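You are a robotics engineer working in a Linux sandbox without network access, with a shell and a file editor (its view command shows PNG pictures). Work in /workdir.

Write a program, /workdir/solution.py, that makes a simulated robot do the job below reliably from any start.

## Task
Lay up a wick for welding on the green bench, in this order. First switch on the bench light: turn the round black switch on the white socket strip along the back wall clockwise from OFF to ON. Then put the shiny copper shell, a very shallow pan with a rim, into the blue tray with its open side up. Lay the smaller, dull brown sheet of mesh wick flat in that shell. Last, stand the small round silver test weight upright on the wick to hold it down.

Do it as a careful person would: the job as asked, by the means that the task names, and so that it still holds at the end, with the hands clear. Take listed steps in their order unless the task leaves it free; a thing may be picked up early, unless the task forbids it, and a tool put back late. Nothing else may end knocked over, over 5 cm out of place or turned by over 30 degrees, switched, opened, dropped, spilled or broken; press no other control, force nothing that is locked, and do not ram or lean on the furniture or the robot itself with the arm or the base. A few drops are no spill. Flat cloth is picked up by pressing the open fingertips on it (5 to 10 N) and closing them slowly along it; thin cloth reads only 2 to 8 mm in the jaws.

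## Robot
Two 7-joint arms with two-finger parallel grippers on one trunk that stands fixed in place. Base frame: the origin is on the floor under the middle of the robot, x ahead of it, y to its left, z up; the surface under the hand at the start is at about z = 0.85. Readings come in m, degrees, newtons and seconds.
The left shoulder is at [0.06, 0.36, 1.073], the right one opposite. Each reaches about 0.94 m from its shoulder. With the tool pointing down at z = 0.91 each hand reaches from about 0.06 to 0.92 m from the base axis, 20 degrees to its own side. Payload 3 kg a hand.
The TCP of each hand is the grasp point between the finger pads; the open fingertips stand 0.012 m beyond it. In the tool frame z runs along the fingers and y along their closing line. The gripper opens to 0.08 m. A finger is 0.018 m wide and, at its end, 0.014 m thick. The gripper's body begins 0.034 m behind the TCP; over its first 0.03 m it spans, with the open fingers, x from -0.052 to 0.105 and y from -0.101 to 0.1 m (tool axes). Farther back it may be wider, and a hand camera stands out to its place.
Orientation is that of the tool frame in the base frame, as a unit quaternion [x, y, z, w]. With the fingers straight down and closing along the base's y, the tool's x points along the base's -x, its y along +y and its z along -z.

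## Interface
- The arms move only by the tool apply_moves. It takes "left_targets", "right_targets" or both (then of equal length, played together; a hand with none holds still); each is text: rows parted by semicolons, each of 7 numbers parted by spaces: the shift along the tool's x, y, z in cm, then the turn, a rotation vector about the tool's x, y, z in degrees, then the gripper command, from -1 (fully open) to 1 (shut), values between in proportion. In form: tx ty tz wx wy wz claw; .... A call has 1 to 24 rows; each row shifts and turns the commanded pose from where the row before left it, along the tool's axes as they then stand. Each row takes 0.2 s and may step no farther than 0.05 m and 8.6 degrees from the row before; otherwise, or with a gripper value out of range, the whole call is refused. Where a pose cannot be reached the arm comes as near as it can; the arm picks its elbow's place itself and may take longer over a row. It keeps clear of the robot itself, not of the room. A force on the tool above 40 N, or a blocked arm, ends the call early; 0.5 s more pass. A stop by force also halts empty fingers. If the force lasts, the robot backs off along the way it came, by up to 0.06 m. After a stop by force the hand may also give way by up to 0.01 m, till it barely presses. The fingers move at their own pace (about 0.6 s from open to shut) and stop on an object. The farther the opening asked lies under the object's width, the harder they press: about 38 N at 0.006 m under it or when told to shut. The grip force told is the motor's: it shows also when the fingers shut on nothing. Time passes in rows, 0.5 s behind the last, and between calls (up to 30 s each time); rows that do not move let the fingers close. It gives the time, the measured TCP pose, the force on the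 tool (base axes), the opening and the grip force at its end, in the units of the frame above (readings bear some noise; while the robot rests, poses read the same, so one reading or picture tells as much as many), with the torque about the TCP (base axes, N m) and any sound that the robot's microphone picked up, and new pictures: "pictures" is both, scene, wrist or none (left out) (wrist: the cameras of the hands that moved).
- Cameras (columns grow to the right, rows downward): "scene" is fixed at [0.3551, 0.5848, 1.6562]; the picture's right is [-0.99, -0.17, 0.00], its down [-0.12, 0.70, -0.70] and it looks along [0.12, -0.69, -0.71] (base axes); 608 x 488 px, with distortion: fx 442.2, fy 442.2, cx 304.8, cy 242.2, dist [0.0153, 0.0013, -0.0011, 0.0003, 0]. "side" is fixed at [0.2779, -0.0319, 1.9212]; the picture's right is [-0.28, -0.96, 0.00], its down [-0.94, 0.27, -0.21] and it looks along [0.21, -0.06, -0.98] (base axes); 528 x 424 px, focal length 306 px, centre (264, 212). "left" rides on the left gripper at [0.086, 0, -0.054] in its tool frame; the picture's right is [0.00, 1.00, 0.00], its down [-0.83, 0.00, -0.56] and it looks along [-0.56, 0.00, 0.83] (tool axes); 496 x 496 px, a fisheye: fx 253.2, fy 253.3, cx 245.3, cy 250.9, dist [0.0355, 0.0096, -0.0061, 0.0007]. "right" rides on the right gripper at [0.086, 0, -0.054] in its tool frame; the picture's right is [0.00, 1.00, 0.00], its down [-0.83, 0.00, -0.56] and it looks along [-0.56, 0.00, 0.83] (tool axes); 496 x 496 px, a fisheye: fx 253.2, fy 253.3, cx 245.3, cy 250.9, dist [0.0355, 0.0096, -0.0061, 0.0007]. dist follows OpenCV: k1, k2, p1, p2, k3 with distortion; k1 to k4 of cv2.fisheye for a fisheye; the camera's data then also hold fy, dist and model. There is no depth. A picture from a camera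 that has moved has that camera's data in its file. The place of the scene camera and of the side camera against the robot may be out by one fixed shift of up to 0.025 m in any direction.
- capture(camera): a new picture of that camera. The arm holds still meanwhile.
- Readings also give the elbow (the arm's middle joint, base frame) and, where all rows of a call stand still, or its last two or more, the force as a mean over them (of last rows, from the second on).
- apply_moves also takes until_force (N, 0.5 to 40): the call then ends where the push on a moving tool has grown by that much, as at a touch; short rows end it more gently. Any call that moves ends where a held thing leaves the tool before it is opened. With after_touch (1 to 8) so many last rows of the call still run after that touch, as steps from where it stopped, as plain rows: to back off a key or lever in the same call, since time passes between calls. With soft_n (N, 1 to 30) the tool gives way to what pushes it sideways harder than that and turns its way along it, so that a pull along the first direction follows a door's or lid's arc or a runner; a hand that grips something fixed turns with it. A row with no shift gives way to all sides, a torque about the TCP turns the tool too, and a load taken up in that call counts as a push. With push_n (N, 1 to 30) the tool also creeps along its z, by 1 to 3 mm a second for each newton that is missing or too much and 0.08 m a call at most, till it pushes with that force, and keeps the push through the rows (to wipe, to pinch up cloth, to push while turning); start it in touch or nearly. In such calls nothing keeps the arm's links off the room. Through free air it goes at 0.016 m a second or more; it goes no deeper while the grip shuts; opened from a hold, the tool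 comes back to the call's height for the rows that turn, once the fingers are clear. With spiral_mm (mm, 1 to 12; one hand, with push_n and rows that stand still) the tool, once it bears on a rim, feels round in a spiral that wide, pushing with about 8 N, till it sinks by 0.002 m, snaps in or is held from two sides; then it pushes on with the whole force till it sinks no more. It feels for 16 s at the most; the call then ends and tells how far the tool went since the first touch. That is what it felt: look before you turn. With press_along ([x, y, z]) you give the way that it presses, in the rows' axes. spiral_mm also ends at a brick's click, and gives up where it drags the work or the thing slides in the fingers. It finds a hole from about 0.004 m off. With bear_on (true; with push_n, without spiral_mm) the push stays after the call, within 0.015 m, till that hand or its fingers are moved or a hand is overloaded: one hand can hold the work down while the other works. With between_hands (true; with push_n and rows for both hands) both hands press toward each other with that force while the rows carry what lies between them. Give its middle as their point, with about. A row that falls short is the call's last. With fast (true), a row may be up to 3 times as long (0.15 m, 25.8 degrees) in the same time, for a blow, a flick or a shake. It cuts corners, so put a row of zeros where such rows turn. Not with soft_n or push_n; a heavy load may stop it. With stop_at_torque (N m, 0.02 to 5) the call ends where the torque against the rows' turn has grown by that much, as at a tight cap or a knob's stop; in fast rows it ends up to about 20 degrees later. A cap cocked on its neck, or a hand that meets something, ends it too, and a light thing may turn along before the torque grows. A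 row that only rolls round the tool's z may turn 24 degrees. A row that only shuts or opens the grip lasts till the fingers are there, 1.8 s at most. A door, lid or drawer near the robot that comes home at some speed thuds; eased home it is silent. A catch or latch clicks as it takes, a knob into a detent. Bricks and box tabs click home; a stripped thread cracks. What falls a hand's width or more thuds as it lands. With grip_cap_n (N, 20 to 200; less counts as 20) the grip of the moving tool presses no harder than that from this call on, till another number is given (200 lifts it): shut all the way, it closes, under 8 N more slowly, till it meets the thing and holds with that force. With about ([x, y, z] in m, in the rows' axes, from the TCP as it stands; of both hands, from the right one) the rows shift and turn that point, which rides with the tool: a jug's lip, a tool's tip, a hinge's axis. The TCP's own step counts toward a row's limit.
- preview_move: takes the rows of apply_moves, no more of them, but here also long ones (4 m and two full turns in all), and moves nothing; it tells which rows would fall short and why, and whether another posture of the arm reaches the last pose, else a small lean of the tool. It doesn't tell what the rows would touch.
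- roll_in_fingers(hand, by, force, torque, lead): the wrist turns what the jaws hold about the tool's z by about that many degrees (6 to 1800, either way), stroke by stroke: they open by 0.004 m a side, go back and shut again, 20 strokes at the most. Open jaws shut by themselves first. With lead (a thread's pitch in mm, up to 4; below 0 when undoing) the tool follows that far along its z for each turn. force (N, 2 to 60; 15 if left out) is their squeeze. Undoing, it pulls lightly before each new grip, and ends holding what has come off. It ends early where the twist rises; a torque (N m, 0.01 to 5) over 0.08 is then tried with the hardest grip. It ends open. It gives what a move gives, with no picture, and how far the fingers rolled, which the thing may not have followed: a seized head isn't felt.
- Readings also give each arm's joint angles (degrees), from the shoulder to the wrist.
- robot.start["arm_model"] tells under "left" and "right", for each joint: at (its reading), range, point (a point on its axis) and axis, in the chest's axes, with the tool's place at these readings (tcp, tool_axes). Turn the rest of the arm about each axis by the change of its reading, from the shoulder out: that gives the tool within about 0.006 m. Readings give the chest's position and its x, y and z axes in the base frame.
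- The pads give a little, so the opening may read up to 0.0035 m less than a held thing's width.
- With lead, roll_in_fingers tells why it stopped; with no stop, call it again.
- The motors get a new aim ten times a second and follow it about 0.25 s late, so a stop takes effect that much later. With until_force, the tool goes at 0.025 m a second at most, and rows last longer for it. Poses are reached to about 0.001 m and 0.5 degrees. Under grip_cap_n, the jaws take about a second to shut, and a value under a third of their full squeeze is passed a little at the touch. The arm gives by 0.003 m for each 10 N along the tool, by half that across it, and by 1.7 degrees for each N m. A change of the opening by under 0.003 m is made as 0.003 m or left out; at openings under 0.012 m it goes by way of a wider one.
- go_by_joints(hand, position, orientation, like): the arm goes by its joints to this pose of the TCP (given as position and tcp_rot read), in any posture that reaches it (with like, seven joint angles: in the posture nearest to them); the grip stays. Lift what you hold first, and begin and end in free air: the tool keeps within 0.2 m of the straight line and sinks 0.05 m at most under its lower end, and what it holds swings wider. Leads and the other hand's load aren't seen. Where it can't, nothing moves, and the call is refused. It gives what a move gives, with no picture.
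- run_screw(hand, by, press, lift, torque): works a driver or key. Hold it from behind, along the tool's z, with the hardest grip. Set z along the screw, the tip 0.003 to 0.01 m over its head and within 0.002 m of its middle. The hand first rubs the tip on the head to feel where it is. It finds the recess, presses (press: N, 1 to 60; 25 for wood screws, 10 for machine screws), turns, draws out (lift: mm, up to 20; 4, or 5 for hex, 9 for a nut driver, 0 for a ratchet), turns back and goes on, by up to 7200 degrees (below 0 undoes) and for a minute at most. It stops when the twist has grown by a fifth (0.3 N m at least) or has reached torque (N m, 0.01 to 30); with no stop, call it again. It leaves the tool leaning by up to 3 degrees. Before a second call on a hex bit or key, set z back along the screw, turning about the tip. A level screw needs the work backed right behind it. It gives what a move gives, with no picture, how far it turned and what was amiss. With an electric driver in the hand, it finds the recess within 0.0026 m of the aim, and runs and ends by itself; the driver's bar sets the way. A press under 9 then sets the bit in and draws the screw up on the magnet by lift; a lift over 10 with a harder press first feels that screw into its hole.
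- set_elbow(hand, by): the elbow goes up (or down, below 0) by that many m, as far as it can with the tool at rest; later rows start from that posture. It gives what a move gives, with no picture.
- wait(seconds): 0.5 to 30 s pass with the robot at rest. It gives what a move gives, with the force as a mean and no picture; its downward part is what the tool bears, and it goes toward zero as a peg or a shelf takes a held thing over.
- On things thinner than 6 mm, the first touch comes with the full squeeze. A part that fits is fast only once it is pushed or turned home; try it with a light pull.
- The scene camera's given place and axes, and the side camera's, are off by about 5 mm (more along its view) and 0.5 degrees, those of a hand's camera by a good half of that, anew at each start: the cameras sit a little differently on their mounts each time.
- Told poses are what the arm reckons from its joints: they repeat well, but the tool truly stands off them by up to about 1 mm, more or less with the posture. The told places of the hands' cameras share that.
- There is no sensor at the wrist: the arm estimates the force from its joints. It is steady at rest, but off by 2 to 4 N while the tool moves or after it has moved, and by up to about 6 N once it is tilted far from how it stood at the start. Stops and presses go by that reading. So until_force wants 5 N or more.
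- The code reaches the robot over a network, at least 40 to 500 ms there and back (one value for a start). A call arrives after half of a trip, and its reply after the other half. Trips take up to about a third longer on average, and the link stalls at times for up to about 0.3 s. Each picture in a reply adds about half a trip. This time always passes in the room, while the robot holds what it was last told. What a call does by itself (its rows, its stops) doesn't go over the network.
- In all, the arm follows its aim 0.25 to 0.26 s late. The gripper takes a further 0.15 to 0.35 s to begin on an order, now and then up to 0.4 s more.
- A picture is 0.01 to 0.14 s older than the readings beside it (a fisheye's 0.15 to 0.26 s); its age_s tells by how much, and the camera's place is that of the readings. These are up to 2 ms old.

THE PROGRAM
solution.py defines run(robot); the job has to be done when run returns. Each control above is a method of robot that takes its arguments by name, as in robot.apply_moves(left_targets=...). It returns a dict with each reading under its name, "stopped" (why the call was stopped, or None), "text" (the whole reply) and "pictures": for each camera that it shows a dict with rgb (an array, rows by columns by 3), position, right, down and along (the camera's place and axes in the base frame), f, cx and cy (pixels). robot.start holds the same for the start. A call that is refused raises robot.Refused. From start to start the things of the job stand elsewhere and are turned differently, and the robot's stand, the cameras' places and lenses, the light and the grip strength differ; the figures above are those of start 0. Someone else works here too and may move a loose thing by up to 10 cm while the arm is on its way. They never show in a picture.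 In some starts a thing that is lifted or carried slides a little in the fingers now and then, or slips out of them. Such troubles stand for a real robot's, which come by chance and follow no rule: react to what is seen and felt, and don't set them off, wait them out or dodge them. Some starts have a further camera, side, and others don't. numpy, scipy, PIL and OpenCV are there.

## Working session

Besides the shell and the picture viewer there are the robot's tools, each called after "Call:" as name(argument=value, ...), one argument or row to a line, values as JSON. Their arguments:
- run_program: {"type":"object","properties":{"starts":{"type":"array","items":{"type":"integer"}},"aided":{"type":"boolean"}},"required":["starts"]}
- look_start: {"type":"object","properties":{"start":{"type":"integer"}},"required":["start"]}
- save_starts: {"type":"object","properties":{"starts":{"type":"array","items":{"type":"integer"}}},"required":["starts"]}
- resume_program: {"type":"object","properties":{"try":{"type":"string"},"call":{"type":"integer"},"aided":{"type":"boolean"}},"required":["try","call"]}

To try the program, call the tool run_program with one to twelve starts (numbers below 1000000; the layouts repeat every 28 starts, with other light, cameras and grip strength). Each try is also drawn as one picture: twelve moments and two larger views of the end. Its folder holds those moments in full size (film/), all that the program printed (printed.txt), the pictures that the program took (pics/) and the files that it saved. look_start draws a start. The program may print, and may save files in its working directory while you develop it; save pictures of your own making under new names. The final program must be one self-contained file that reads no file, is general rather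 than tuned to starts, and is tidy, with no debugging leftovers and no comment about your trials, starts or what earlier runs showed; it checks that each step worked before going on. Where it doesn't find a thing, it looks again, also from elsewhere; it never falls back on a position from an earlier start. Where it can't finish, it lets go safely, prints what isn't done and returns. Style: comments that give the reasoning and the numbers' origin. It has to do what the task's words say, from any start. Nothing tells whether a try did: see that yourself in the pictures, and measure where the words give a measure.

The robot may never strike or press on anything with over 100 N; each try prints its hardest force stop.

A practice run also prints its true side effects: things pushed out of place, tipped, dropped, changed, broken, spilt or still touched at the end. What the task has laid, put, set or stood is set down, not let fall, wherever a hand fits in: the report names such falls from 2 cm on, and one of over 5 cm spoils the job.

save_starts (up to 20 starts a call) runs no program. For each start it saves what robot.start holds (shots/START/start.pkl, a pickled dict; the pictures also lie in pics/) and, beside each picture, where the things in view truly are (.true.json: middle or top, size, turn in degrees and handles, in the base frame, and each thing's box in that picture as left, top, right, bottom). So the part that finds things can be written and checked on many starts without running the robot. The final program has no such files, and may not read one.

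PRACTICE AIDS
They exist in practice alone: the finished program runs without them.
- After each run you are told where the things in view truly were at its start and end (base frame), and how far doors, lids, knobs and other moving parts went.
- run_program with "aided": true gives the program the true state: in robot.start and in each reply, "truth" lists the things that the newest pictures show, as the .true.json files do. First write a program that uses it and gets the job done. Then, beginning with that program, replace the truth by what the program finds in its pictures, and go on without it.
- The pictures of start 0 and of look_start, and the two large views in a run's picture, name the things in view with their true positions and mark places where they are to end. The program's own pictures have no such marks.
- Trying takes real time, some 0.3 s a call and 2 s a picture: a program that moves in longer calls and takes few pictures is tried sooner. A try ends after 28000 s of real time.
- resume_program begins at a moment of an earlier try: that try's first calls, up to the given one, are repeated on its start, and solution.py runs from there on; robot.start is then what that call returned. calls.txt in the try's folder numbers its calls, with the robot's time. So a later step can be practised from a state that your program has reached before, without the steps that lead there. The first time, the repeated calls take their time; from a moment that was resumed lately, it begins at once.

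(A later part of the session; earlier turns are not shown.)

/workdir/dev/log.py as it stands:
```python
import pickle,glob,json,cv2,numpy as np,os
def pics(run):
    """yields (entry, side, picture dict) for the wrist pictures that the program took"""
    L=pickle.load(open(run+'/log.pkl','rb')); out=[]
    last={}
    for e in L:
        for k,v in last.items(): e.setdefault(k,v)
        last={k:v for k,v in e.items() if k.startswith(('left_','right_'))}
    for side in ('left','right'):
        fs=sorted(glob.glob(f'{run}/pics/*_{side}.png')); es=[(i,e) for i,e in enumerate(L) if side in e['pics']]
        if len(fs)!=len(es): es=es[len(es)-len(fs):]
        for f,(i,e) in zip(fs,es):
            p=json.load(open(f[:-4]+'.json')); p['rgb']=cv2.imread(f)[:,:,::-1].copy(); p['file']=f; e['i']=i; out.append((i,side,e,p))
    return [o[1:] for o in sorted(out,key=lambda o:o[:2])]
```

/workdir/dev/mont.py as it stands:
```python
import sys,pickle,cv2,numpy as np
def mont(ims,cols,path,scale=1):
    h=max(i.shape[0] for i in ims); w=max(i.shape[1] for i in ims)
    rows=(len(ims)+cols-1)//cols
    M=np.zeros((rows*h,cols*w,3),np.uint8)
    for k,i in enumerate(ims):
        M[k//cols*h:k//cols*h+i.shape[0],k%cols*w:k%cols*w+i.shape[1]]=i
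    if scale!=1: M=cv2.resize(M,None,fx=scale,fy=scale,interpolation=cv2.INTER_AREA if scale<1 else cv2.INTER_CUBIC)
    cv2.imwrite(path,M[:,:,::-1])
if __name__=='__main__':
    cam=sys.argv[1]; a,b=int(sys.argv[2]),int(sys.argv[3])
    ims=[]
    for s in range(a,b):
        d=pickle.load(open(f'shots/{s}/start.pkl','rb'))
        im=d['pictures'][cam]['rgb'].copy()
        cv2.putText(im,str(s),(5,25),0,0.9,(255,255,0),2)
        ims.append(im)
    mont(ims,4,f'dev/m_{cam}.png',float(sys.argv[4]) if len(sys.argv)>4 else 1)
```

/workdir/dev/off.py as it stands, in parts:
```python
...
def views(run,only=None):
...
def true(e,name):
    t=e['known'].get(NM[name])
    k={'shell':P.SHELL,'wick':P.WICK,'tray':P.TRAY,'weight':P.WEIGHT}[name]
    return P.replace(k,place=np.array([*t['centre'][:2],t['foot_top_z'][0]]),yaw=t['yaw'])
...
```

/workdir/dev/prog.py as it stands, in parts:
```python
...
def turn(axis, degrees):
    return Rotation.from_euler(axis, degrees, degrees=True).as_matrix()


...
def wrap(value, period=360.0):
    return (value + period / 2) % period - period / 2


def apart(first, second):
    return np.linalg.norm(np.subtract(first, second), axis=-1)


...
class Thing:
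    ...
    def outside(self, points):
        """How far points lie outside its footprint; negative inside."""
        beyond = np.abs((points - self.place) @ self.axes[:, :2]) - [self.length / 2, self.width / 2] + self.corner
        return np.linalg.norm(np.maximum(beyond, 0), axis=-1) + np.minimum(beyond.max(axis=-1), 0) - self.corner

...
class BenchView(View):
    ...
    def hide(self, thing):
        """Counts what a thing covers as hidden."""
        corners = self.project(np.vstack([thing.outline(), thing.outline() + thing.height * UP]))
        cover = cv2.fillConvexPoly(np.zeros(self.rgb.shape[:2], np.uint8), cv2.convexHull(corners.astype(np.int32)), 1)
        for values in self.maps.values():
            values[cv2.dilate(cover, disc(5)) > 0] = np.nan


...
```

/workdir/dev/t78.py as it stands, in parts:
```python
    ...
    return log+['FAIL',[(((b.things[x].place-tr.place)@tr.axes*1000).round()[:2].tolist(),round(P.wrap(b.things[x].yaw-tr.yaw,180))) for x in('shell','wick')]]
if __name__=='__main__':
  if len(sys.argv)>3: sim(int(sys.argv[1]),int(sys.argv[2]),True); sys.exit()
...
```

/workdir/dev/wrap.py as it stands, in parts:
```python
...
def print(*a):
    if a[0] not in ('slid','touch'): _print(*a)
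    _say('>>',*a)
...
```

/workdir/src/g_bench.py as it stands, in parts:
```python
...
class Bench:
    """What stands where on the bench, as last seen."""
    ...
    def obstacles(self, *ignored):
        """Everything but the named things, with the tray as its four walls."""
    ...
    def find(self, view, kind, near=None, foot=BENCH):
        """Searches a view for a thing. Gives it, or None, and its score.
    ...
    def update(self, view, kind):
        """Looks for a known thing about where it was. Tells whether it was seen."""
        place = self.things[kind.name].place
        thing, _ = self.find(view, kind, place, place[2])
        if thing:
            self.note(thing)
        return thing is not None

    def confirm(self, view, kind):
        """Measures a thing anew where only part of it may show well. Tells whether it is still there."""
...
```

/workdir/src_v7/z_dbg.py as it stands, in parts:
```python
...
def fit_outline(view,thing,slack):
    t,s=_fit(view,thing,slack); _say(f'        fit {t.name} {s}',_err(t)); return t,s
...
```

```bash
cd /workdir; cat src/d_things.py
```

```text
# ---------------------------------------------------------------------------------------------- the things, seen

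@dataclass(frozen=True, eq=False)
class Thing:
    """A loose thing as a box. `place` is the middle of its underside, `yaw` the heading of its long side."""
    name: str
    colour: str
    length: float
    width: float
    height: float
    brim: float = 0.0  # height of the edge that makes its outline
    corner: float = 0.0  # radius of its upright edges
    place: np.ndarray = None
    yaw: float = 0.0

    @property
    def axes(self):
        return turn("z", self.yaw)

    @property
    def toppled(self):
        return self.name == "weight" and self.length > self.height

    @property
    def span(self):
        """Its size along y; for a held thing, that is from jaw to jaw."""
        return abs(self.axes[1, :2]) @ [self.length, self.width]

    def outside(self, points):
        """How far points lie outside its footprint; negative inside."""
        beyond = np.abs((points - self.place) @ self.axes[:, :2]) - [self.length / 2, self.width / 2] + self.corner
        return np.linalg.norm(np.maximum(beyond, 0), axis=-1) + np.minimum(beyond.max(axis=-1), 0) - self.corner

    def distance(self, points):
        """How far points lie beside or above it; negative inside."""
        beside, above = self.outside(points), points[..., 2] - self.place[2] - self.height
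        return np.hypot(np.maximum(beside, 0), np.maximum(above, 0)) + np.minimum(np.maximum(beside, above), 0)

    def outline(self):
        """Points round its underside."""
        along = np.linspace(-1, 1, 9)
        ring = [(a, b, 0) for end in (-1, 1) for t in along for a, b in ((end, t), (t, end))]
        return self.place + (np.array(ring) * [self.length / 2, self.width / 2, 0]) @ self.axes.T


# Shell and wick both range from dark brown to white glare with the light, so their sizes tell them apart.
SHELL = Thing("shell", "copper", 0.090, 0.070, 0.0035, brim=0.0013)
WICK = Thing("wick", "copper", 0.076, 0.056, 0.0013, brim=0.0013)
TRAY = Thing("tray", "blue", 0.220, 0.160, 0.028, brim=0.025)
WEIGHT = Thing("weight", "grey", 0.029, 0.029, 0.044, corner=0.0145)
TOPPLED = Thing("weight", "grey", 0.044, 0.029, 0.029)  # the weight on its side, heading from foot to knob
STACK = SHELL.height + WICK.height
TRAY_FLOOR = BENCH + 0.004
TRAY_WALL = 0.006
SHELL_RIM = 0.003
PILLAR_PITCH = np.array([0.0145, 0.0176])  # of the 5 by 3 pillars in the shell, which the wick rests on
# The weight's body, neck and knob: height from, height to, radius.
WEIGHT_PARTS = [(0, 0.030, 0.0145), (0.028, 0.040, 0.004), (0.038, 0.044, 0.0102)]
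WEIGHT_DISCS = [(0.044, 0.0102), (0.027, 0.0145)]  # height and radius of the knob's top and the body's shoulder


def box_corners(low, high):
    return np.array(list(itertools.product(*zip(low, high))))


class BenchView(View):
    """A view of the bench, with a map for each colour: 1 where it is, 0 where not, NaN where the hand hides it."""

    def __init__(self, picture, arm):
        super().__init__(picture, arm.mount_error)
        if arm.tints is None:  # the camera's first view of the bench, from high up, gives its colour cast
            tints, middle = self.tints(), plan_grid((0.3, -0.3), (0.55, 0.2), 0.005, BENCH)
            arm.tints = [np.nanmedian(part, axis=(0, 1)) for part in (tints[GRIPPER_BODY], self.sample(tints, middle))]
        grey, mat = arm.tints
        self.shade = np.log(self.rgb.mean(axis=2) + 8)
        self.red, blue = np.moveaxis(self.tints() - grey, 2, 0)
        self.green = grey[0] - mat[0]  # about 0.33; copper lies about 0.45 to the other side of grey
        white = self.rgb[..., :2].min(axis=2) > 240  # glare on either metal
        tintless = np.minimum(2 + 2.5 * self.red / self.green, 2.5 - 8 * np.maximum(self.red, blue))
        # Each map passes 0.5 about halfway between the tint of its thing and that of the ground around it.
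        maps = {"copper": np.maximum(0.5 + (self.red - 0.03) / 0.3, white),
                "blue": 0.5 + (blue - 0.22) / 0.25,
                "grey": np.maximum(tintless, white)}
        hidden = self.hidden_by(arm)
        self.maps = {name: np.where(hidden, np.nan, np.clip(m, 0, 1)).astype(np.float32) for name, m in maps.items()}

    def hidden_by(self, arm):
        """The pixels taken up by the fingers, the gripper's body and the black outside the lens's circle."""
        hidden = np.ones(self.rgb.shape[:2], np.uint8)
        cv2.circle(hidden, np.round(self.centre).astype(int).tolist(), 272, 0, -1)
        gap = arm.width / 2
        parts = [box_corners([-0.010, gap - 0.001, -0.012], [0.011, gap + 0.016, 0.013]),
                 np.vstack([box_corners([-0.011, gap + 0.004, -0.012], [0.012, gap + 0.018, -0.008]),
                            box_corners([-0.011, gap + 0.010, -0.036], [0.015, gap + 0.040, -0.026])])]
        for part, mirror in itertools.product(parts, ([1, 1, 1], [1, -1, 1])):
            pixels = self.project(arm.position + (part * mirror) @ arm.axes.T)
            cv2.fillConvexPoly(hidden, cv2.convexHull(np.round(pixels).astype(np.int32)), 1)
        across = np.linspace(-0.2, 0.2, 41)
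        edge = self.project(arm.position + np.outer(across, arm.axes[:, 1]) + arm.axes @ [0.026, 0, -0.035])
        cv2.fillPoly(hidden, [np.round([*edge, (700, 700), (-200, 700)]).astype(np.int32)], 1)
        return hidden > 0

    def shows(self, thing):
        """Whether the whole top of a thing is in view."""
        return not np.isnan(self.sample(self.maps["grey"], thing.outline()[None] + thing.height * UP)).any()

    def share(self, colour, points):
        """How much of a colour there is at these points."""
        return np.nanmean(self.sample(self.maps[colour], points.reshape(1, -1, 3)))

    def hide(self, thing):
        """Counts what a thing covers as hidden."""
        corners = self.project(np.vstack([thing.outline(), thing.outline() + thing.height * UP]))
        cover = cv2.fillConvexPoly(np.zeros(self.rgb.shape[:2], np.uint8), cv2.convexHull(corners.astype(np.int32)), 1)
        for values in self.maps.values():
            values[cv2.dilate(cover, disc(5)) > 0] = np.nan


def plan_grid(low, high, step, height):
    x, y = np.meshgrid(np.arange(low[0], high[0], step), np.arange(low[1], high[1], step))
    return np.stack([x, y, np.full_like(x, height)], axis=-1)


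def band(depth, inner, outer):
    """Template that answers 1 to a colour that fills `inner` inside an outline and none of `outer` outside it."""
    inside, outside = (-inner[1] < depth) & (depth < -inner[0]), (outer[0] < depth) & (depth < outer[1])
    return (inside / inside.sum() - outside / outside.sum()).astype(np.float32)


def search_outline(view, kind, low, high, foot, allowed):
    """The pose between the corners `low` and `high` that fits a flat box best, with its score of up to 1."""
    step = 0.002 if kind.length < 0.1 else 0.004
    reach = np.hypot(kind.length, kind.width) / 2 + 5 * step
    grid = plan_grid(np.subtract(low, reach), np.add(high, reach), step, foot + 0.7 * kind.brim)
    seen = np.nan_to_num(view.sample(view.maps[kind.colour], grid), nan=0.5)
    span = np.arange(-int(reach / step), int(reach / step) + 1) * step
    x, y = np.meshgrid(span, span)
    barred = ~allowed(grid)
    best, best_score = None, -np.inf
    for yaw in range(0, 180, 5):
        cos, sin = np.cos(np.radians(yaw)), np.sin(np.radians(yaw))
        depth = np.maximum(abs(x * cos + y * sin) - kind.length / 2, abs(y * cos - x * sin) - kind.width / 2) / step
        score = cv2.filter2D(seen, -1, band(depth, (0.5, 3), (1, 3.5)), borderType=cv2.BORDER_REPLICATE) - barred
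        cell = np.unravel_index(score.argmax(), score.shape)
        if score[cell] > best_score:
            best, best_score = replace(kind, place=np.append(grid[cell][:2], foot), yaw=float(yaw)), score[cell]
    return best, best_score


def fit_outline(view, guess, slack):
    """Fits a flat box to its colour's edges, which may be `slack` off. Gives it and the share of each side seen.

    The sides come in the order +x, -x, +y, -y of the box.
    """
    half = np.array([guess.length, guess.width, 0]) / 2
    normals = np.repeat([[1.0, 0, 0], [-1, 0, 0], [0, 1, 0], [0, -1, 0]], 20, axis=0)
    tangents = np.cross(UP, normals)
    spots = normals * half + tangents * (half - 0.008) * np.tile(np.linspace(-1, 1, 20), 4)[:, None]  # not the corners
    pixel = 1000 * apart(guess.place, view.origin) / view.focal[0]  # its size there, in mm
    # How firmly x, y, z (mm) and yaw are held to the guess. The height may give a little, since from close by
    # the box's size tells its distance better than the camera's told place does.
    stiffness = np.array([0.05, 0.05, 3 * pixel, 0.05])

    def posed(change):
        return replace(guess, place=guess.place + change[:3] / 1000, yaw=guess.yaw + change[3])

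    thing, change = guess, np.zeros(4)
    for reach in (slack, slack / 2, slack / 3):
        outward = normals @ thing.axes.T
        # A wall that faces the camera ends the outline at its foot, any other at its top.
        faces_camera = np.sum((view.origin - thing.place - spots @ thing.axes.T) * outward, axis=1) > 0
        rim = spots + np.outer(~faces_camera, UP * thing.brim)
        offsets = np.linspace(-reach, reach, 41)
        probes = (thing.place + rim @ thing.axes.T)[:, None] + offsets[:, None] * outward[:, None]
        level = view.sample(view.maps[thing.colour], probes) - 0.5
        falls = (level[:, :-1] > 0) & (level[:, 1:] <= 0)
        found = np.flatnonzero(falls.any(axis=1))
        if len(found) < 12:
            return guess, np.zeros(4)
        index = np.where(falls, np.abs(offsets[:-1]), np.inf).argmin(axis=1)[found]
        share = level[found, index] / (level[found, index] - level[found, index + 1])
        sights = probes[found, index] + share[:, None] * (probes[found, index + 1] - probes[found, index]) - view.origin

        def misses(change):  # between each line of sight and its side; the colours bleed out by half a pixel
            trial = posed(change)
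            across = np.cross(sights, tangents[found] @ trial.axes.T)
            gaps = np.sum((trial.place + rim[found] @ trial.axes.T - view.origin) * across, axis=1)
            return 1000 * gaps / np.linalg.norm(across, axis=1) + pixel / 2

        def costs(change):  # a miss of over half a pixel counts less and less, as it may be some other edge
            return np.append(np.arcsinh(2 * misses(change) / pixel) * pixel / 2, stiffness * change)

        change = least_squares(costs, change).x
        thing = posed(change)
    agree = found[np.abs(misses(change)) < 0.5 + 1.2 * pixel]
    return posed(change * [1, 1, 0, 1]), np.bincount(agree // 20, minlength=4) / 20


def shows_pillars(view, shell):
    """Whether the shell lies bare and open side up: the pillars' places are then 3 to 7 times as rough as the rest."""
    spots = plan_grid((-0.036, -0.026), (0.036, 0.026), 0.0005, shell.height)
    shade = view.sample(view.shade, shell.place + spots @ shell.axes.T)
    rough = np.abs(cv2.GaussianBlur(shade, (0, 0), 1.6) - cv2.GaussianBlur(shade, (0, 0), 3.2))
    to_pillar = np.linalg.norm(wrap(spots[..., :2], PILLAR_PITCH), axis=-1)
    return np.median(rough[to_pillar < 0.002]) > 2 * np.median(rough[to_pillar > 0.006])


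def search_on_shell(view, shell):
    """The likeliest pose of the wick on or against the shell, and the share of it that sticks out.

    Both have one colour. So the wick is where faint straight edges run round a smooth field, which takes in
    whatever copper there is outside the shell.
    """
    step, half, margin = 0.0005, 280, 100
    span = np.arange(-half, half + 1) * step
    grid = shell.place + np.dstack(np.meshgrid(span, span)) @ shell.axes[:, :2].T + STACK * UP
    copper = view.sample(view.maps["copper"], grid)
    layers = np.dstack([cv2.medianBlur(np.nan_to_num(view.sample(view.shade, grid)), 5),  # without the mesh's holes
                        np.nan_to_num(2 * copper - 1) * (shell.outside(grid) > 0.0015),
                        cv2.dilate(np.isnan(copper).astype(np.float32), disc(4))])
    size, best = [round(WICK.width / step), round(WICK.length / step)], (-np.inf,)
    for yaw in range(-90, 90, 2):
        turned = cv2.warpAffine(layers, cv2.getRotationMatrix2D((half, half), yaw, 1), layers.shape[:2])
        shade, excess, hidden = cv2.split(turned)
        excess, sides = cv2.blur(excess, size[::-1]), []
        for axis in (0, 1):
            slope = ndimage.gaussian_filter1d(shade, 1.2, axis, order=1)
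            slope = np.abs(ndimage.uniform_filter1d(slope, 15, 1 - axis))
            edge = np.where(hidden > 0, 0.2, slope / (slope + 0.025))  # a faint edge counts almost like a strong one
            edge = ndimage.uniform_filter1d(edge, size[1 - axis] - 6, 1 - axis)
            field = ndimage.uniform_filter1d(edge, 9, axis)  # taken 2 to 6 mm inside the edge
            sides += [np.roll(edge, way * size[axis] // 2, axis) - np.roll(field, way * (size[axis] // 2 - 8), axis)
                      for way in (-1, 1)]
        score = (2 * excess + np.mean(sides, axis=0) + 0.5 * np.min(sides, axis=0))[margin:-margin, margin:-margin]
        row, column = np.add(np.unravel_index(score.argmax(), score.shape), margin)
        best = max(best, (score.max(), shell.yaw + yaw, span[column], span[row], excess[row, column]))
    _, yaw, x, y, excess = best
    return replace(WICK, place=shell.place + turn("z", yaw) @ [x, y, 0], yaw=yaw), excess


def steel(view, grid, on_mat):
    """Where a level grid of 1 mm shows steel in front of the mat.

    The floor and the welder are grey too. So is glare on the mat, and steel must stand out from the 7 cm around.
    """
    behind = view.origin + (grid - view.origin) * (BENCH - view.origin[2]) / (grid[..., 2:] - view.origin[2])
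    odd = 0
    for layer in (view.red / view.green / 0.6, view.shade / 0.45, view.maps["grey"]):  # 1 is a plain difference
        values = np.nan_to_num(view.sample(layer.astype(np.float32), grid))
        coded = np.clip(60 + 14 * values, 0, 255).astype(np.uint8)  # so wide a median takes bytes only
        odd = np.hypot(odd, (coded.astype(np.float32) - cv2.medianBlur(coded, 71)) / 14)
    return np.nan_to_num(view.sample(view.maps["grey"], grid) * np.minimum(odd, 1), nan=0.2) * on_mat(behind)


def search_upright(view, low, high, foot, allowed, on_mat):
    """The likeliest place of the upright weight, with its score of up to 1.

    Its sides mirror whatever it stands on. Only the top of its knob and its shoulder look grey.
    """
    distance, score = np.hypot(*np.mgrid[-22:23, -22:23]), 0  # in mm
    for (height, radius), inner, outer, share in zip(WEIGHT_DISCS, (11, 4), ((5.5, 10), (0.5, 4.5)), (0.6, 0.4)):
        grid = plan_grid(np.subtract(low, 0.03), np.add(high, 0.03), 0.001, foot + height)
        template = band(distance - 1000 * radius, (0.5, inner), outer)
        score += share * cv2.filter2D(steel(view, grid, on_mat), -1, template)
    score -= ~allowed(grid)
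    cell = np.unravel_index(score.argmax(), score.shape)
    return replace(WEIGHT, place=np.append(grid[cell][:2], foot)), score[cell]


def outside_toppled(offsets, yaw):
    """How far points lie outside the toppled weight's outline, in mm; `offsets` are taken from its middle."""
    along, across, _ = np.moveaxis(offsets @ turn("z", yaw) + [TOPPLED.length / 2, 0, 0], -1, 0)
    return 1000 * np.min([np.max([start - along, along - end, abs(across) - radius], axis=0)
                          for start, end, radius in WEIGHT_PARTS], axis=0)


def search_weight(view, low, high, foot, allowed, on_mat):
    """The likeliest pose of the weight, upright or toppled, with its score of up to 1."""
    upright, score = search_upright(view, low, high, foot, allowed, on_mat)  # this answers to a toppled one too
    grid = plan_grid(upright.place - 0.065, upright.place + 0.065, 0.001, foot + TOPPLED.height / 2)
    seen, offsets, fits = steel(view, grid, on_mat), plan_grid((-0.034, -0.034), (0.0345, 0.0345), 0.001, 0), []
    for yaw in range(0, 360, 6):
        fit = cv2.matchTemplate(seen, band(outside_toppled(offsets, yaw), (0.5, 8), (0.5, 6)), cv2.TM_CCORR)
        fits.append((fit.max(), yaw, *np.add(np.unravel_index(fit.argmax(), fit.shape), 34)))
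    fit, yaw, row, column = max(fits)
    toppled = replace(TOPPLED, place=np.append(grid[row, column, :2], foot), yaw=float(yaw))
    # Seen at a slant, the two discs of the upright weight make much the same shape. So what decides is whether
    # there is steel where only the toppled one would have it.
    sights = (grid - view.origin) / np.linalg.norm(grid - view.origin, axis=-1, keepdims=True)
    telling = outside_toppled(grid - toppled.place, yaw) < -1
    for height, radius in WEIGHT_DISCS:
        telling &= np.linalg.norm(np.cross(sights, upright.place + height * UP - view.origin), axis=-1) > radius + 0.001
    lies = fit > max(0.55, score - 0.1) and seen[telling].sum() > 0.7 * telling.sum() + 10
    return (toppled, fit) if lies else (upright, score)
```

```bash
cd /workdir; sed -n 275,340p src/h_job.py; cat dev/off.py; cat src/z_dbg.py; cat dev/x_askew.py
```

```text
            welder = min(min(part.outside(position) for part in self.bench.welder[:2]), 0.15)
            price += 0.002 * arm.strain(position, yaw) + 0.00003 * abs(pose[3] - arm.yaw) - 0.1 * welder
            if room > 0.002 and price < np.inf:
                ways.append((price - min(room, ROOMY) - 0.004 * self.is_over(pose), pose))
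        if not ways:
            raise Trouble(f"there is no room to set the {load.name} down")
        return min(ways, key=lambda way: way[0])[1]

    def is_over(self, pose):
        return apart(pose[:2], self.arm.position[:2]) < 0.008 and abs(pose[3] - self.arm.yaw) < 5

    def way_over(self, load, pose):
        """The legs that lift the load and carry it, level and round whatever is in the way, to over a pose."""
        start = self.arm.at_height(CARRY - load.place[2])
        corners = self.bench.route(self.arm, start, raised(pose, start[2] - pose[2]), load)
        step = 0.02 if load.name == "weight" else 0.04  # should the weight slip, it mustn't be driven into the tray
        return [(start, 0.015), *((corner, step) for corner in corners)]

    def carry(self, legs):
        stopped = self.arm.follow(legs)
        if stopped:
            raise Trouble(f"the {self.arm.side} hand was stopped on its way: {stopped}")

    def aim(self, load):
        """Measures what the load goes on, and follows it if it has been moved. Gives the setting pose."""
        arm, bench = self.arm, self.bench
        below = TRAY if load.name == "shell" else SHELL
        for _ in range(3):
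            if self.goes_on_stack(load) and not bench.confirm(self.view_past(load), below):
                arm.go(self.stand_back(arm.pose, hand_points(load.span, load), load.name))
                view = self.view_past(load)
                bench.update(view, TRAY)
                if not bench.update(view, below):
                    raise Trouble(f"the {below.name} isn't where it was seen")
            pose = self.setting_pose(load)
            if self.is_over(pose):
                return pose
            self.carry(self.way_over(load, pose))
        raise Trouble(f"the {load.name} couldn't be brought over its place")

    def move(self, kind):
        """Takes a thing to its place. If that goes wrong while it is held, it is put back where it lay."""
        room, arm, pose = self.best_grip(self.bench.things[kind.name])
        if room < 0:
            raise Trouble(f"there is no room to get at the {kind.name}")
        if kind is WICK and on_shell(self.bench.things["wick"]):
            self.straddle(arm, pose)
        else:
            self.approach(kind, arm, pose)
        thing = self.bench.things[kind.name]
        if not (self.bench.in_tray(thing) or thing.toppled):
            self.homes[kind.name] = thing
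        source, load = arm.pose, as_held(thing, arm.pose)
        legs = self.way_over(load, self.setting_pose(load))
        self.grip(load)
        try:
            self.carry(legs)
            arm.touch_down(self.aim(load))
        except Trouble:
            if arm.load:
                try:
                    self.carry(self.way_over(load, source))
                finally:
                    if arm.load:
                        arm.touch_down(arm.at_height(source[2]))
            raise
import sys; sys.path.insert(0,'/workdir/dev')
import numpy as np, cv2
import prog as P
P._say=lambda *a:None
from log import pics
from mont import mont
np.set_printoptions(precision=4,suppress=True,linewidth=200)
NM={'shell':'clean shell','wick':'mesh wick','tray':'wick tray','weight':'test weight'}
class FA(P.Arm):
    def __init__(s,side):
        s.side=side; s.mount_error=np.zeros(3); s.pad_pictures=[]; s.tints=None
def views(run,only=None):
    A={s:FA(s) for s in('left','right')}
    for side,e,p in pics(run):
        a=A[side]; a.read(e)
        for k in('position','right','down','along'): p[k]=np.array(p[k])
        a.calibrate(p)
        if e['i']>0 and a.axes[2,2]<-0.3 and (a.tints is not None or a.axes[2,2]<-0.99):
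            if a.tints is None or only is None or e['i'] in only:
                v=P.BenchView(p,a); v.file=p['file']
                if only is None or e['i'] in only: yield e,a,v
def true(e,name):
    t=e['known'].get(NM[name])
    k={'shell':P.SHELL,'wick':P.WICK,'tray':P.TRAY,'weight':P.WEIGHT}[name]
    return P.replace(k,place=np.array([*t['centre'][:2],t['foot_top_z'][0]]),yaw=t['yaw'])
def draw(v,things,zoom=3,box=None,img=None):
    im=cv2.resize(np.uint8(v.rgb if img is None else img),None,fx=zoom,fy=zoom,interpolation=cv2.INTER_CUBIC)
    for t,c in things:
        for h in(0,t.height):
            for q in v.project(t.outline()+h*P.UP): cv2.circle(im,tuple(np.round((q+.5)*zoom-.5).astype(int)),1,c,-1)
    if box: im=im[box[1]*zoom:box[3]*zoom,box[0]*zoom:box[2]*zoom]
    return im

_NM={'shell':'clean shell','wick':'mesh wick','tray':'wick tray','weight':'test weight'}
def _err(t):
    tt=T(_NM[t.name])
    return '' if not tt else f"err {((t.place[:2]-tt['centre'][:2])*1000).round(1)} z{(t.place[2]-tt['foot_top_z'][0])*1000:.1f} y{wrap(t.yaw-tt['yaw'],180):.1f} tilt{tt['tilt']} {'LYING' if t.toppled else ''}" if 'foot_top_z' in tt else '?'
_find=Bench.find
def _f(self,view,kind,near=None,foot=BENCH):
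    t,s=_find(self,view,kind,near,foot); _say(f'      find {kind.name} {s:.2f}',*((t.place,round(t.yaw,1),_err(t)) if t else ())); return t,s
Bench.find=_f
_fit=fit_outline
def fit_outline(view,thing,slack):
    t,s=_fit(view,thing,slack); _say(f'        fit {t.name} {s}',_err(t)); return t,s
def _log(cls,name,fmt):
    f=getattr(cls,name)
    def g(self,*a):
        r=f(self,*a); _say('    ',name,fmt(self,a,r)); return r
    setattr(cls,name,g)
_log(Bench,'update_on_shell',lambda s,a,r:f"{r} "+(f"{((s.things['wick'].place-s.things['shell'].place)@s.things['shell'].axes*1000).round(1)} {_err(s.things['wick'])}" if r else ''))
_log(Bench,'update_leaning',lambda s,a,r:f"{r} "+(_err(s.things[a[1].name]) if r else ''))
_log(Job,'next_action',lambda s,a,r:f"##### step {s.step.name}: {r[0].name} {r[1]}")
_log(Bench,'confirm',lambda s,a,r:f"{a[1].name} {r} "+_err(s.things[a[1].name]))
_log(Job,'aim',lambda s,a,r:f"{(a[0].place*1000).round(1)}")
_ja=Job.lay_up
def _lay(self):
    try: _ja(self)
    finally:
        s,w,g,t=(T(_NM[n]) for n in('shell','wick','weight','tray'))
        a=turn('z',s['yaw'])
        _print('END wick',((np.array(w['centre'])-s['centre'])@a*1000).round(1),'yaw',round(wrap(w['yaw']-s['yaw'],180)),'tilt',w['tilt'],'| weight',((np.array(g['centre'])-w['centre'])@a*1000).round(1),'tilt',g['tilt'],'| shell',((np.array(s['centre'])-t['centre'])@turn('z',t['yaw'])*1000).round(),s['tilt'])
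Job.lay_up=_lay
# practice only: let the wick go askew somewhere over the tray
_N=[2]; _carry=Job.carry; _rng=None
def _c(self,legs):
    global _rng
    arm=self.arm; k=arm.load
    _rng=_rng or np.random.default_rng(int(abs(arm.position[0])*1e6))
    if k is None or k.name!='wick' or _N[0]<=0 or len(legs)<3 or not self.goes_on_stack(k) or self.bench.in_tray(self.in_room(k)): return _carry(self,legs)
    _N[0]-=1; _carry(self,legs); tray=self.bench.things['tray']
    for _ in range(200):
        p=arm.pose+np.append(tray.axes@[_rng.uniform(-.07,.07),_rng.uniform(-.02,.02),0],_rng.uniform(-90,90))
        if arm.can_take(p) and self.bench.room(np.linspace(arm.pose,p,8),hand_points(0.07,k),'wick').min()>0.004: break
    _carry(self,[(p,0.02)])
    arm.open(k.span+0.01); arm.play([[0]*6]*2)
    t=T(_NM[k.name]); _print('DROP',((p[:3]-self.bench.things['shell'].place)@tray.axes*1000).round()[:2],round(wrap(p[3]-self.bench.things['shell'].yaw,180)),'call',len(_LOG))
    raise Trouble('dropped')
Job.carry=_c
```

```bash
cd /workdir; cat src/e_arm.py; ls runs | tail -15
```

```text
# ---------------------------------------------------------------------------------------------- the arms

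def straight(start, axes, end, end_axes, step):
    """Rows that lead the TCP along a straight line, by `step` a row and within the limit of 8.6 degrees."""
    shift = np.asarray(end) - start
    spin = Rotation.from_matrix(axes.T @ end_axes).as_rotvec(degrees=True)
    count = int(max(np.linalg.norm(shift) / step, np.linalg.norm(spin) / 8)) + 1
    frames = axes @ Rotation.from_rotvec(np.outer(np.arange(count) / count, spin), degrees=True).as_matrix()
    return [[*shift @ frame / count, *spin / count] for frame in frames]


def raised(pose, by):
    return pose + [0, 0, by, 0]


class Arm:
    """One arm with its gripper and wrist camera. A `pose` is x, y, z and yaw of the TCP, with the fingers down."""

    def __init__(self, robot, side):
        self.robot, self.side = robot, side
        self.sign = 1 if side == "right" else -1  # the left arm's joints count as the mirror image
        self.shoulder = np.array(robot.start["chest position"]) + [0.06, -0.36 * self.sign, 0]
        self.opening, self.load = OPEN, None  # the opening asked for, and the thing in the jaws
        self.mount_error, self.pad_pictures = np.zeros(3), []
        self.tints = None
        self.read(robot.start)
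        self.calibrate(robot.start["pictures"][side])

    def read(self, reply):
        self.position = np.array(reply[self.side + "_position"])
        self.axes = Rotation.from_quat(reply[self.side + "_tcp_rot"]).as_matrix()
        self.width, self.squeeze = reply[self.side + "_gripper_width"], reply[self.side + "_gripper_force"]
        return reply

    def call(self, control, **arguments):
        try:
            return self.read(control(**arguments))
        except self.robot.Refused as refusal:
            raise Trouble(f"a move of the {self.side} arm was refused: {refusal}") from None

    def calibrate(self, picture):
        """The camera sits up to 8 mm off its told place. The first pictures with open jaws tell how.

        They are averaged, so that the pads stand out even if one has something black behind it.
        """
        if self.width > OPEN - 0.0005 and len(self.pad_pictures) < 10:
            view = View(picture)
            self.pad_pictures.append(view.lightness())
            self.mount_error = view.find_mount_error(np.mean(self.pad_pictures, axis=0))

    def picture(self):
        """A picture after a still row: pictures are 0.2 s old, and the arm must have been at rest by then."""
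        picture = self.play([[0] * 6], pictures="wrist")["pictures"][self.side]
        self.calibrate(picture)
        return picture

    def view(self):
        picture = self.picture()
        return View(picture, self.mount_error)

    def bench_view(self):
        return BenchView(self.picture(), self)

    def bearing(self, place):
        return np.degrees(np.arctan2(place[1] - self.shoulder[1], place[0] - self.shoulder[0]))

    def reach(self, place):
        return np.hypot(place[0] - self.shoulder[0], place[1] - self.shoulder[1])

    def unwind(self, yaw, place):
        """Of the equal headings of the downward hand, the one in the middle turn of the last joint's range."""
        middle = self.bearing(place) + 45 * self.sign
        return middle + wrap(yaw - middle)

    def can_take(self, pose):
        reach, bearing = self.reach(pose), self.bearing(pose)
        to_wrist = np.hypot(reach, pose[2] + 0.212 - self.shoulder[2])  # 0.253 with the elbow folded to its end
        return (to_wrist > 0.26 and 0.17 < reach < 0.75  # farther out, the hand can't stay upright
                and self.sign * bearing < 74  # farther across, the trunk is in the way
                and -108 < self.sign * (pose[3] - bearing) < 198)  # the last joint gives from -119 to 209

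    def strain(self, place, yaw):
        """How awkward a downward pose is, from 0 to about 1; infinite where the arm can't take it."""
        yaw, reach, bearing = self.unwind(yaw, place), self.reach(place), self.bearing(place)
        if not all(self.can_take([*place[:3], yaw + spare]) for spare in (-5, 5)):
            return np.inf
        folded = 15 * max(0.37 - reach, 0)  # close to the shoulder, the force estimate gets poor
        across = max(self.sign * bearing - 70, 0) / 2
        return abs(yaw - bearing) / 300 + ((reach - 0.47) / 0.4) ** 2 + folded + across

    @property
    def yaw(self):
        return self.unwind(np.degrees(np.arctan2(-self.axes[0, 1], self.axes[1, 1])), self.position)

    @property
    def pose(self):
        return np.append(self.position, self.yaw)

    def play(self, rows, **options):
        """Plays rows of shift (m) and turn (degrees), 24 to a call, until they end or a call is stopped."""
        claw = 1 - 2 * self.opening / OPEN
        lines = [" ".join(f"{value:.4f}" for value in (*np.multiply(row[:3], 100), *row[3:], claw)) for row in rows]
        for first in range(0, len(lines), 24):
            options[self.side + "_targets"] = "; ".join(lines[first:first + 24])
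            reply = self.call(self.robot.apply_moves, **options)
            if reply["stopped"]:
                break
        if self.load and (not self.holds(self.load) or "left the tool" in str(reply["stopped"])):
            name, self.load = self.load.name, None
            raise Trouble(f"the {name} slipped out of the fingers")
        return reply

    def glide(self, position, axes=None, step=0.03, **options):
        rows = straight(self.position, self.axes, position, self.axes if axes is None else axes, step)
        return self.play(rows, **options)

    def jump(self, position, axes, like):
        """Goes through free air by the joints, ending in the posture nearest to `like`."""
        reply = self.call(self.robot.go_by_joints, hand=self.side, position=list(map(float, position)),
                          orientation=Rotation.from_matrix(axes).as_quat().tolist(), like=list(map(float, like)))
        if reply["stopped"]:
            raise Trouble(f"the {self.side} arm was stopped: {reply['stopped']}")

    def hover(self, place, yaw, height=1.12):
        """Comes over a place, fingers down and elbow up, high above the welder's box."""
        bearing = self.sign * self.bearing(place)
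        like = [bearing, -20, 0, 130, 0, 70, bearing - self.sign * self.unwind(yaw, place)]
        self.jump([place[0], place[1], height], stance(yaw), like)

    def rise(self):
        """Lifts the hand to where a move by the joints, which may sink by 5 cm, still clears the welder's box."""
        if self.position[2] < 1.07:
            self.glide([*self.position[:2], 1.10])

    def park(self):
        self.hover(self.shoulder + [0.25, -0.18 * self.sign, 0], -20 * self.sign, 1.22)

    def follow(self, legs, **options):
        """Goes through (pose, step) pairs in one run. Tells whether it was stopped."""
        rows, last, axes = [], self.pose, self.axes
        for pose, step in legs:
            if apart(pose[:3], last[:3]) > 1e-6:
                rows += straight(last[:3], axes, pose[:3], stance(pose[3]), step)
            else:  # rows that only roll may be longer; a leg of no length is a short rest
                count = int(abs(pose[3] - last[3]) / 20) + 1
                rows += [[0, 0, 0, 0, 0, (last[3] - pose[3]) / count]] * count
            last, axes = pose, stance(pose[3])
        return self.play(rows, **options)["stopped"]

    def go(self, pose, step=0.03, **options):
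        """Glides to a pose and makes sure that it got there."""
        pose = np.append(pose[:3], self.yaw + wrap(pose[3] - self.yaw))
        if apart(self.position, pose[:3]) < 0.001 and abs(self.yaw - pose[3]) < 0.6:  # as near as it gets
            return
        for _ in range(2):
            stopped = self.follow([(pose, step)], **options)
            if not stopped and apart(self.position, pose[:3]) < 0.003:
                return
        raise Trouble(f"the {self.side} hand didn't get where it was sent: {stopped}")

    def at_height(self, height):
        """The pose straight above or below the hand."""
        return raised(self.pose, height - self.position[2])

    def touch_down(self, pose):
        """Lowers the hand till something bears it, gently for the last 4 mm. Gives how far above `pose` that was."""
        pose = np.append(pose[:3], self.yaw + wrap(pose[3] - self.yaw))
        for _ in range(3):  # a stop that comes early may be the force estimate's noise
            height = self.position[2] - pose[2]
            legs = [(raised(pose, height), 0.005), (raised(pose, 0.004), 0.005)] if height > 0.006 else []
            stopped = self.follow([*legs, (raised(pose, -0.004), 0.0007)], until_force=5)
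            left = self.position[2] - pose[2]
            if not stopped or left < 0.0015 or height - left < 0.002:
                break
        return left

    def level_tips(self):
        """Touches down anew till both fingertips rest on the ground.

        A slant of 0.2 degrees lets the higher one ride over a thin plate's edge. Pressing is no cure, since the
        pads then catch on the mat as they close.
        """
        pose = self.pose
        for _ in range(10):
            if abs(np.degrees(self.axes[2, 1])) < 0.1:
                return
            self.follow([(raised(pose, 0.005), 0.005)])
            self.touch_down(pose)
            self.play([[0] * 6])

    def open(self, width=OPEN):
        self.opening, self.load = min(width, OPEN), None
        self.play([[0] * 6])

    def shut(self, width, force):
        """Squeezes something of that width. On nothing, the jaws end plainly narrower."""
        self.opening = max(width - 0.012, 0)
        self.play([[0] * 6], grip_cap_n=force)

    def holds(self, load):
        return self.squeeze > 5 and -0.004 < self.width - load.span < 0.002  # the pads give by up to 3.5 mm


041_start7025
042_start7025
043_start7017
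043_start7025
044_start2859
045_start8400
045_start8401
045_start8403
045_start8405
045_start8408
045_start8412
045_start8416
045_start8419
045_start8422
045_start8426
```

```bash
cd /workdir; sh dev/build.sh src/z_dbg.py; cd dev; cat > t90.py <<'E'
from off import *
import sys
run=sys.argv[1]; idx=[int(x) for x in sys.argv[2].split(',')] if len(sys.argv)>2 else None
for e,a,v in views(run,idx):
    if a.position[2]>0.88: continue
    try: tray,w,sh,we=(true(e,n) for n in('tray','wick','shell','weight'))
    except Exception as x: continue
    if a.width<0.06 or w.outside(a.position)>0: continue
    b=P.Bench(np.array([0.86,0.2,0.9])); b.on_mat=lambda p,from_welder=0:np.ones(p.shape[:-1],bool); b.things=dict(tray=tray,wick=w,shell=sh,weight=we)
    out=[]
    for hide in(0,1):
        if hide:
            for wall in b.obstacles('wick','shell','weight')[len(b.welder):]: v.hide(wall)
        t,s=b.find(v,P.WICK,w.place,w.place[2])
        t2,sides=P.fit_outline(v,w,0.006)
        out.append(f"{s:.2f} {((t.place-w.place)@w.axes*1000).round(1)[:2] if t else None} | {sides} {((t2.place-w.place)@w.axes*1000).round(1)[:2]}")
    print(e['i'],round(a.position[2],3),*out,sep='  ##  ')
E
python t90.py 045_start8419 2>&1 | tail -20
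```

```text
Traceback (most recent call last):
  File "/workdir/dev/t90.py", line 4, in <module>
    for e,a,v in views(run,idx):
                 ~~~~~^^^^^^^^^
  File "/workdir/dev/off.py", line 14, in views
    for side,e,p in pics(run):
                    ~~~~^^^^^
  File "/workdir/dev/log.py", line 4, in pics
    L=pickle.load(open(run+'/log.pkl','rb')); out=[]
                  ~~~~^^^^^^^^^^^^^^^^^^^^^
FileNotFoundError: [Errno 2] No such file or directory: '045_start8419/log.pkl'
```

```bash
cd /workdir/dev; python t90.py ../runs/045_start8419 2>&1 | tail -20
```

```text
66  ##  0.87  ##  0.99 [1.3 0.5] | [1. 1. 1. 1.] [1.3 0.5]  ##  0.99 [1.3 0.5] | [1. 1. 1. 1.] [1.3 0.5]
68  ##  0.862  ##  0.95 [1.7 0.6] | [1. 1. 1. 1.] [1.7 0.6]  ##  0.95 [1.7 0.6] | [1. 1. 1. 1.] [1.7 0.6]
98  ##  0.87  ##  0.75 [-8.6  1.8] | [0.   1.   0.95 0.95] [0.6 1.8]  ##  0.68 None | [0.  1.  0.9 0.9] [0.7 1.8]
112  ##  0.87  ##  0.73 [-10.6   1. ] | [0.   1.   0.95 0.95] [0.9 1. ]  ##  0.67 None | [0.  1.  0.9 0.9] [1. 1.]
130  ##  0.87  ##  0.74 [-9.4  1.8] | [0.   1.   0.95 0.95] [0.8 1.7]  ##  0.68 None | [0.  1.  0.9 0.9] [0.8 1.7]
133  ##  0.863  ##  0.66 None | [0.  1.  0.9 0.9] [0.9 1.7]  ##  0.59 None | [0.  1.  0.8 0.8] [1.  1.7]
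145  ##  0.87  ##  0.74 [-9.2  2. ] | [0.   1.   0.95 0.95] [0.9 1.9]  ##  0.67 None | [0.  1.  0.9 0.9] [0.9 1.9]
148  ##  0.862  ##  0.65 None | [0.  1.  0.9 0.9] [0.8 1.7]  ##  0.59 None | [0.  1.  0.8 0.8] [0.9 1.8]
162  ##  0.87  ##  0.75 [-8.6  1.1] | [0.   1.   0.95 0.95] [1.2 1.1]  ##  0.68 [1.2 1.1] | [0.  1.  0.9 0.9] [1.2 1.1]
177  ##  0.87  ##  0.74 [-9.  2.] | [0.   1.   0.95 0.95] [0.8 2. ]  ##  0.67 None | [0.  1.  0.9 0.9] [0.8 2. ]
191  ##  0.871  ##  0.99 [0.1 0.5] | [1. 1. 1. 1.] [0.1 0.5]  ##  0.75 [0.1 0.5] | [0.   1.   0.95 1.  ] [0.1 0.5]
193  ##  0.862  ##  0.96 [0.1 0.5] | [0.65 1.   1.   1.  ] [0.1 0.5]  ##  0.70 [0.  0.5] | [0.  1.  0.9 1. ] [0.  0.5]
```

```bash
cd /workdir/dev; cat > t91.py <<'E'
from off import *
import sys,glob
from multiprocessing import Pool
def one(run):
    rng=np.random.default_rng(1); R=[]
    for e,a,v in views(run):
        if a.position[2]>0.91 or a.width<0.06 or a.squeeze>5: continue
        try: tray,w,sh,we=(true(e,n) for n in('tray','wick','shell','weight'))
        except Exception as x: continue
        for t,kind in((w,P.WICK),(sh,P.SHELL)):
            if P.apart(t.place[:2],a.position[:2])>0.025 or t.place[2]>0.855 or abs(P.wrap(t.yaw-a.yaw,180))>8: continue
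            b=P.Bench(np.array([0.86,0.2,0.9])); b.on_mat=lambda p,from_welder=0:np.ones(p.shape[:-1],bool)
            def reset(k): b.things=dict(tray=tray,wick=w,shell=sh,weight=we); b.things[k.name]=k
            k=P.replace(t,place=t.place+np.append(rng.normal(0,.0015,2),0),yaw=t.yaw+rng.normal(0,1))
            reset(k); s1=b.update(v,kind); e1=P.apart(b.things[t.name].place[:2],t.place[:2])
            reset(k); s2=b.confirm(v,kind); e2=P.apart(b.things[t.name].place[:2],t.place[:2])
            fp=0
            for _ in range(6):
                k=P.replace(t,place=t.place+rng.uniform(.015,.06)*P.turn('z',rng.uniform(0,360))[:,0],yaw=t.yaw+rng.uniform(-30,30)*rng.integers(2))
                reset(k); fp+=b.confirm(v,kind)
            R.append((run,e['i'],t.name,round(a.position[2],3),s1,round(e1*1000,1),s2,round(e2*1000,1),fp))
    return R
if __name__=='__main__':
    runs=sorted(glob.glob('../runs/03[6-9]_*')+glob.glob('../runs/04*'))
    with Pool(4) as p: R=sum(p.map(one,runs),[])
    print(len(runs),len(R),'update miss',sum(not r[4] for r in R),'confirm miss',sum(not r[6] for r in R),'fp',sum(r[8] for r in R))
    print(np.percentile([r[5] for r in R],[50,95,100]),np.percentile([r[7] for r in R],[50,95,100]))
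    for r in R:
        if not(r[4] and r[6]) or r[8] or abs(r[5]-r[7])>1: print(r)
E
nproc; time OMP_NUM_THREADS=1 python t91.py 2>&1 | tail -40
```

```text
2
multiprocessing.pool.RemoteTraceback: 
"""
Traceback (most recent call last):
  File "/workdir/dev/t91.py", line 11, in one
    if P.apart(t.place[:2],a.position[:2])>0.025 or t.place[2]>0.855 or abs(P.wrap(t.yaw-a.yaw,180))>8: continue
                                                                                         ^^^^^
  File "/workdir/dev/prog.py", line 594, in yaw
    return self.unwind(np.degrees(np.arctan2(-self.axes[0, 1], self.axes[1, 1])), self.position)
           ~~~~~~~~~~~^^^^^^^^^^^^^^^^^^^^^^^^^^^^^^^^^^^^^^^^^^^^^^^^^^^^^^^^^^^^^^^^^^^^^^^^^^
  File "/workdir/dev/prog.py", line 573, in unwind
    middle = self.bearing(place) + 45 * self.sign
             ~~~~~~~~~~~~^^^^^^^
  File "/workdir/dev/prog.py", line 566, in bearing
    return np.degrees(np.arctan2(place[1] - self.shoulder[1], place[0] - self.shoulder[0]))
                                            ^^^^^^^^^^^^^
AttributeError: 'FA' object has no attribute 'shoulder'
"""

The above exception was the direct cause of the following exception:

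Traceback (most recent call last):
  File "/workdir/dev/t91.py", line 25, in <module>
    with Pool(4) as p: R=sum(p.map(one,runs),[])
                             ~~~~~^^^^^^^^^^
AttributeError: 'FA' object has no attribute 'shoulder'
real	0m10.223s
user	0m17.646s
sys	0m1.054s
```

```bash
cd /workdir/dev; sed -i 's/t.yaw-a.yaw,180/t.yaw-np.degrees(np.arctan2(-a.axes[0,1],a.axes[1,1])),180/; s/Pool(4)/Pool(2)/' t91.py; time OMP_NUM_THREADS=1 python t91.py 2>&1 | tail -40
```

```text
multiprocessing.pool.RemoteTraceback: 
"""
Traceback (most recent call last):
  File "/workdir/dev/t91.py", line 6, in one
    for e,a,v in views(run):
                 ~~~~~^^^^^
  File "/workdir/dev/off.py", line 14, in views
    for side,e,p in pics(run):
                    ~~~~^^^^^
  File "/workdir/dev/log.py", line 4, in pics
    L=pickle.load(open(run+'/log.pkl','rb')); out=[]
                  ~~~~^^^^^^^^^^^^^^^^^^^^^
FileNotFoundError: [Errno 2] No such file or directory: '../runs/038_start5600/log.pkl'
"""

The above exception was the direct cause of the following exception:

Traceback (most recent call last):
  File "/workdir/dev/t91.py", line 25, in <module>
    with Pool(2) as p: R=sum(p.map(one,runs),[])
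                             ~~~~~^^^^^^^^^^
FileNotFoundError: [Errno 2] No such file or directory: '../runs/038_start5600/log.pkl'
real	1m31.628s
user	2m46.435s
sys	0m2.672s
```

```bash
cd /workdir/dev; sed -i "s|runs=sorted(.*|runs=[r[:-8] for r in sorted(glob.glob('../runs/039_*/log.pkl')+glob.glob('../runs/04*/log.pkl'))]|" t91.py; time OMP_NUM_THREADS=1 python t91.py 2>&1 | tail -40
```

```text
('../runs/040_start7017', 812, 'shell', np.float64(0.87), False, np.float64(0.4), np.True_, np.float64(0.5), np.int64(0))
('../runs/040_start7017', 838, 'shell', np.float64(0.902), False, np.float64(2.4), np.True_, np.float64(0.8), np.int64(0))
('../runs/040_start7017', 841, 'shell', np.float64(0.871), False, np.float64(3.9), np.True_, np.float64(0.7), np.int64(0))
('../runs/040_start7017', 858, 'shell', np.float64(0.901), False, np.float64(1.0), np.True_, np.float64(0.6), np.int64(0))
('../runs/040_start7017', 860, 'shell', np.float64(0.87), False, np.float64(2.1), np.True_, np.float64(0.6), np.int64(0))
('../runs/040_start7017', 880, 'shell', np.float64(0.902), False, np.float64(1.2), np.True_, np.float64(0.6), np.int64(0))
('../runs/040_start7017', 882, 'shell', np.float64(0.87), False, np.float64(3.4), np.True_, np.float64(0.6), np.int64(0))
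('../runs/040_start7017', 905, 'shell', np.float64(0.902), False, np.float64(2.2), np.True_, np.float64(0.6), np.int64(0))
('../runs/040_start7017', 907, 'shell', np.float64(0.871), False, np.float64(2.2), np.True_, np.float64(0.6), np.int64(0))
('../runs/040_start7017', 925, 'shell', np.float64(0.902), False, np.float64(2.5), np.True_, np.float64(0.7), np.int64(0))
('../runs/040_start7017', 927, 'shell', np.float64(0.87), False, np.float64(1.4), np.True_, np.float64(0.7), np.int64(0))
('../runs/040_start7017', 969, 'shell', np.float64(0.902), False, np.float64(3.1), np.True_, np.float64(0.9), np.int64(0))
('../runs/040_start7017', 971, 'shell', np.float64(0.87), False, np.float64(3.0), np.True_, np.float64(0.7), np.int64(0))
('../runs/040_start7017', 987, 'shell', np.float64(0.902), False, np.float64(1.7), np.True_, np.float64(0.8), np.int64(0))
('../runs/040_start7017', 989, 'shell', np.float64(0.87), False, np.float64(2.0), np.True_, np.float64(0.6), np.int64(0))
('../runs/040_start7017', 1005, 'shell', np.float64(0.902), False, np.float64(2.2), np.True_, np.float64(0.6), np.int64(0))
('../runs/040_start7017', 1007, 'shell', np.float64(0.87), False, np.float64(0.7), np.True_, np.float64(0.6), np.int64(0))
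('../runs/040_start7017', 1026, 'shell', np.float64(0.902), False, np.float64(3.1), np.True_, np.float64(0.8), np.int64(0))
('../runs/040_start7017', 1028, 'shell', np.float64(0.87), False, np.float64(3.0), np.True_, np.float64(0.6), np.int64(0))
('../runs/040_start7017', 1054, 'shell', np.float64(0.902), False, np.float64(1.4), np.True_, np.float64(0.7), np.int64(0))
('../runs/040_start7017', 1056, 'shell', np.float64(0.87), False, np.float64(2.0), np.True_, np.float64(0.7), np.int64(0))
('../runs/040_start7017', 1072, 'shell', np.float64(0.902), False, np.float64(1.0), np.True_, np.float64(0.5), np.int64(0))
('../runs/040_start7017', 1074, 'shell', np.float64(0.87), False, np.float64(4.1), np.True_, np.float64(0.6), np.int64(0))
('../runs/040_start7017', 1091, 'shell', np.float64(0.902), False, np.float64(1.4), np.True_, np.float64(0.6), np.int64(0))
('../runs/040_start7017', 1093, 'shell', np.float64(0.87), False, np.float64(1.0), np.True_, np.float64(0.7), np.int64(0))
('../runs/040_start7022', 48, 'shell', np.float64(0.902), True, np.float64(1.6), np.True_, np.float64(1.6), np.int64(1))
('../runs/040_start7022', 51, 'shell', np.float64(0.869), True, np.float64(1.7), np.False_, np.float64(5.0), np.int64(0))
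('../runs/040_start7024', 38, 'shell', np.float64(0.87), True, np.float64(1.6), np.False_, np.float64(5.0), np.int64(0))
('../runs/040_start7027', 38, 'shell', np.float64(0.87), True, np.float64(1.6), np.False_, np.float64(5.0), np.int64(0))
('../runs/045_start8400', 147, 'wick', np.float64(0.869), True, np.float64(1.3), np.True_, np.float64(1.3), np.int64(1))
('../runs/045_start8403', 35, 'shell', np.float64(0.902), True, np.float64(1.2), np.True_, np.float64(1.2), np.int64(1))
('../runs/045_start8403', 38, 'shell', np.float64(0.87), True, np.float64(1.3), np.False_, np.float64(5.0), np.int64(1))
('../runs/045_start8419', 38, 'shell', np.float64(0.87), True, np.float64(1.9), np.False_, np.float64(5.0), np.int64(0))
('../runs/045_start8419', 98, 'wick', np.float64(0.87), True, np.float64(8.8), np.True_, np.float64(1.9), np.int64(0))
('../runs/045_start8419', 112, 'wick', np.float64(0.87), True, np.float64(10.6), np.True_, np.float64(1.3), np.int64(0))
('../runs/045_start8419', 130, 'wick', np.float64(0.87), True, np.float64(9.5), np.True_, np.float64(1.9), np.int64(0))
('../runs/045_start8419', 133, 'wick', np.float64(0.863), False, np.float64(1.5), np.True_, np.float64(2.0), np.int64(1))
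('../runs/045_start8419', 145, 'wick', np.float64(0.87), True, np.float64(9.4), np.True_, np.float64(2.1), np.int64(0))
('../runs/045_start8419', 148, 'wick', np.float64(0.862), False, np.float64(1.4), np.True_, np.float64(1.9), np.int64(0))
('../runs/045_start8419', 177, 'wick', np.float64(0.87), True, np.float64(9.2), np.True_, np.float64(2.1), np.int64(0))
real	1m3.738s
user	1m51.868s
sys	0m1.424s
```

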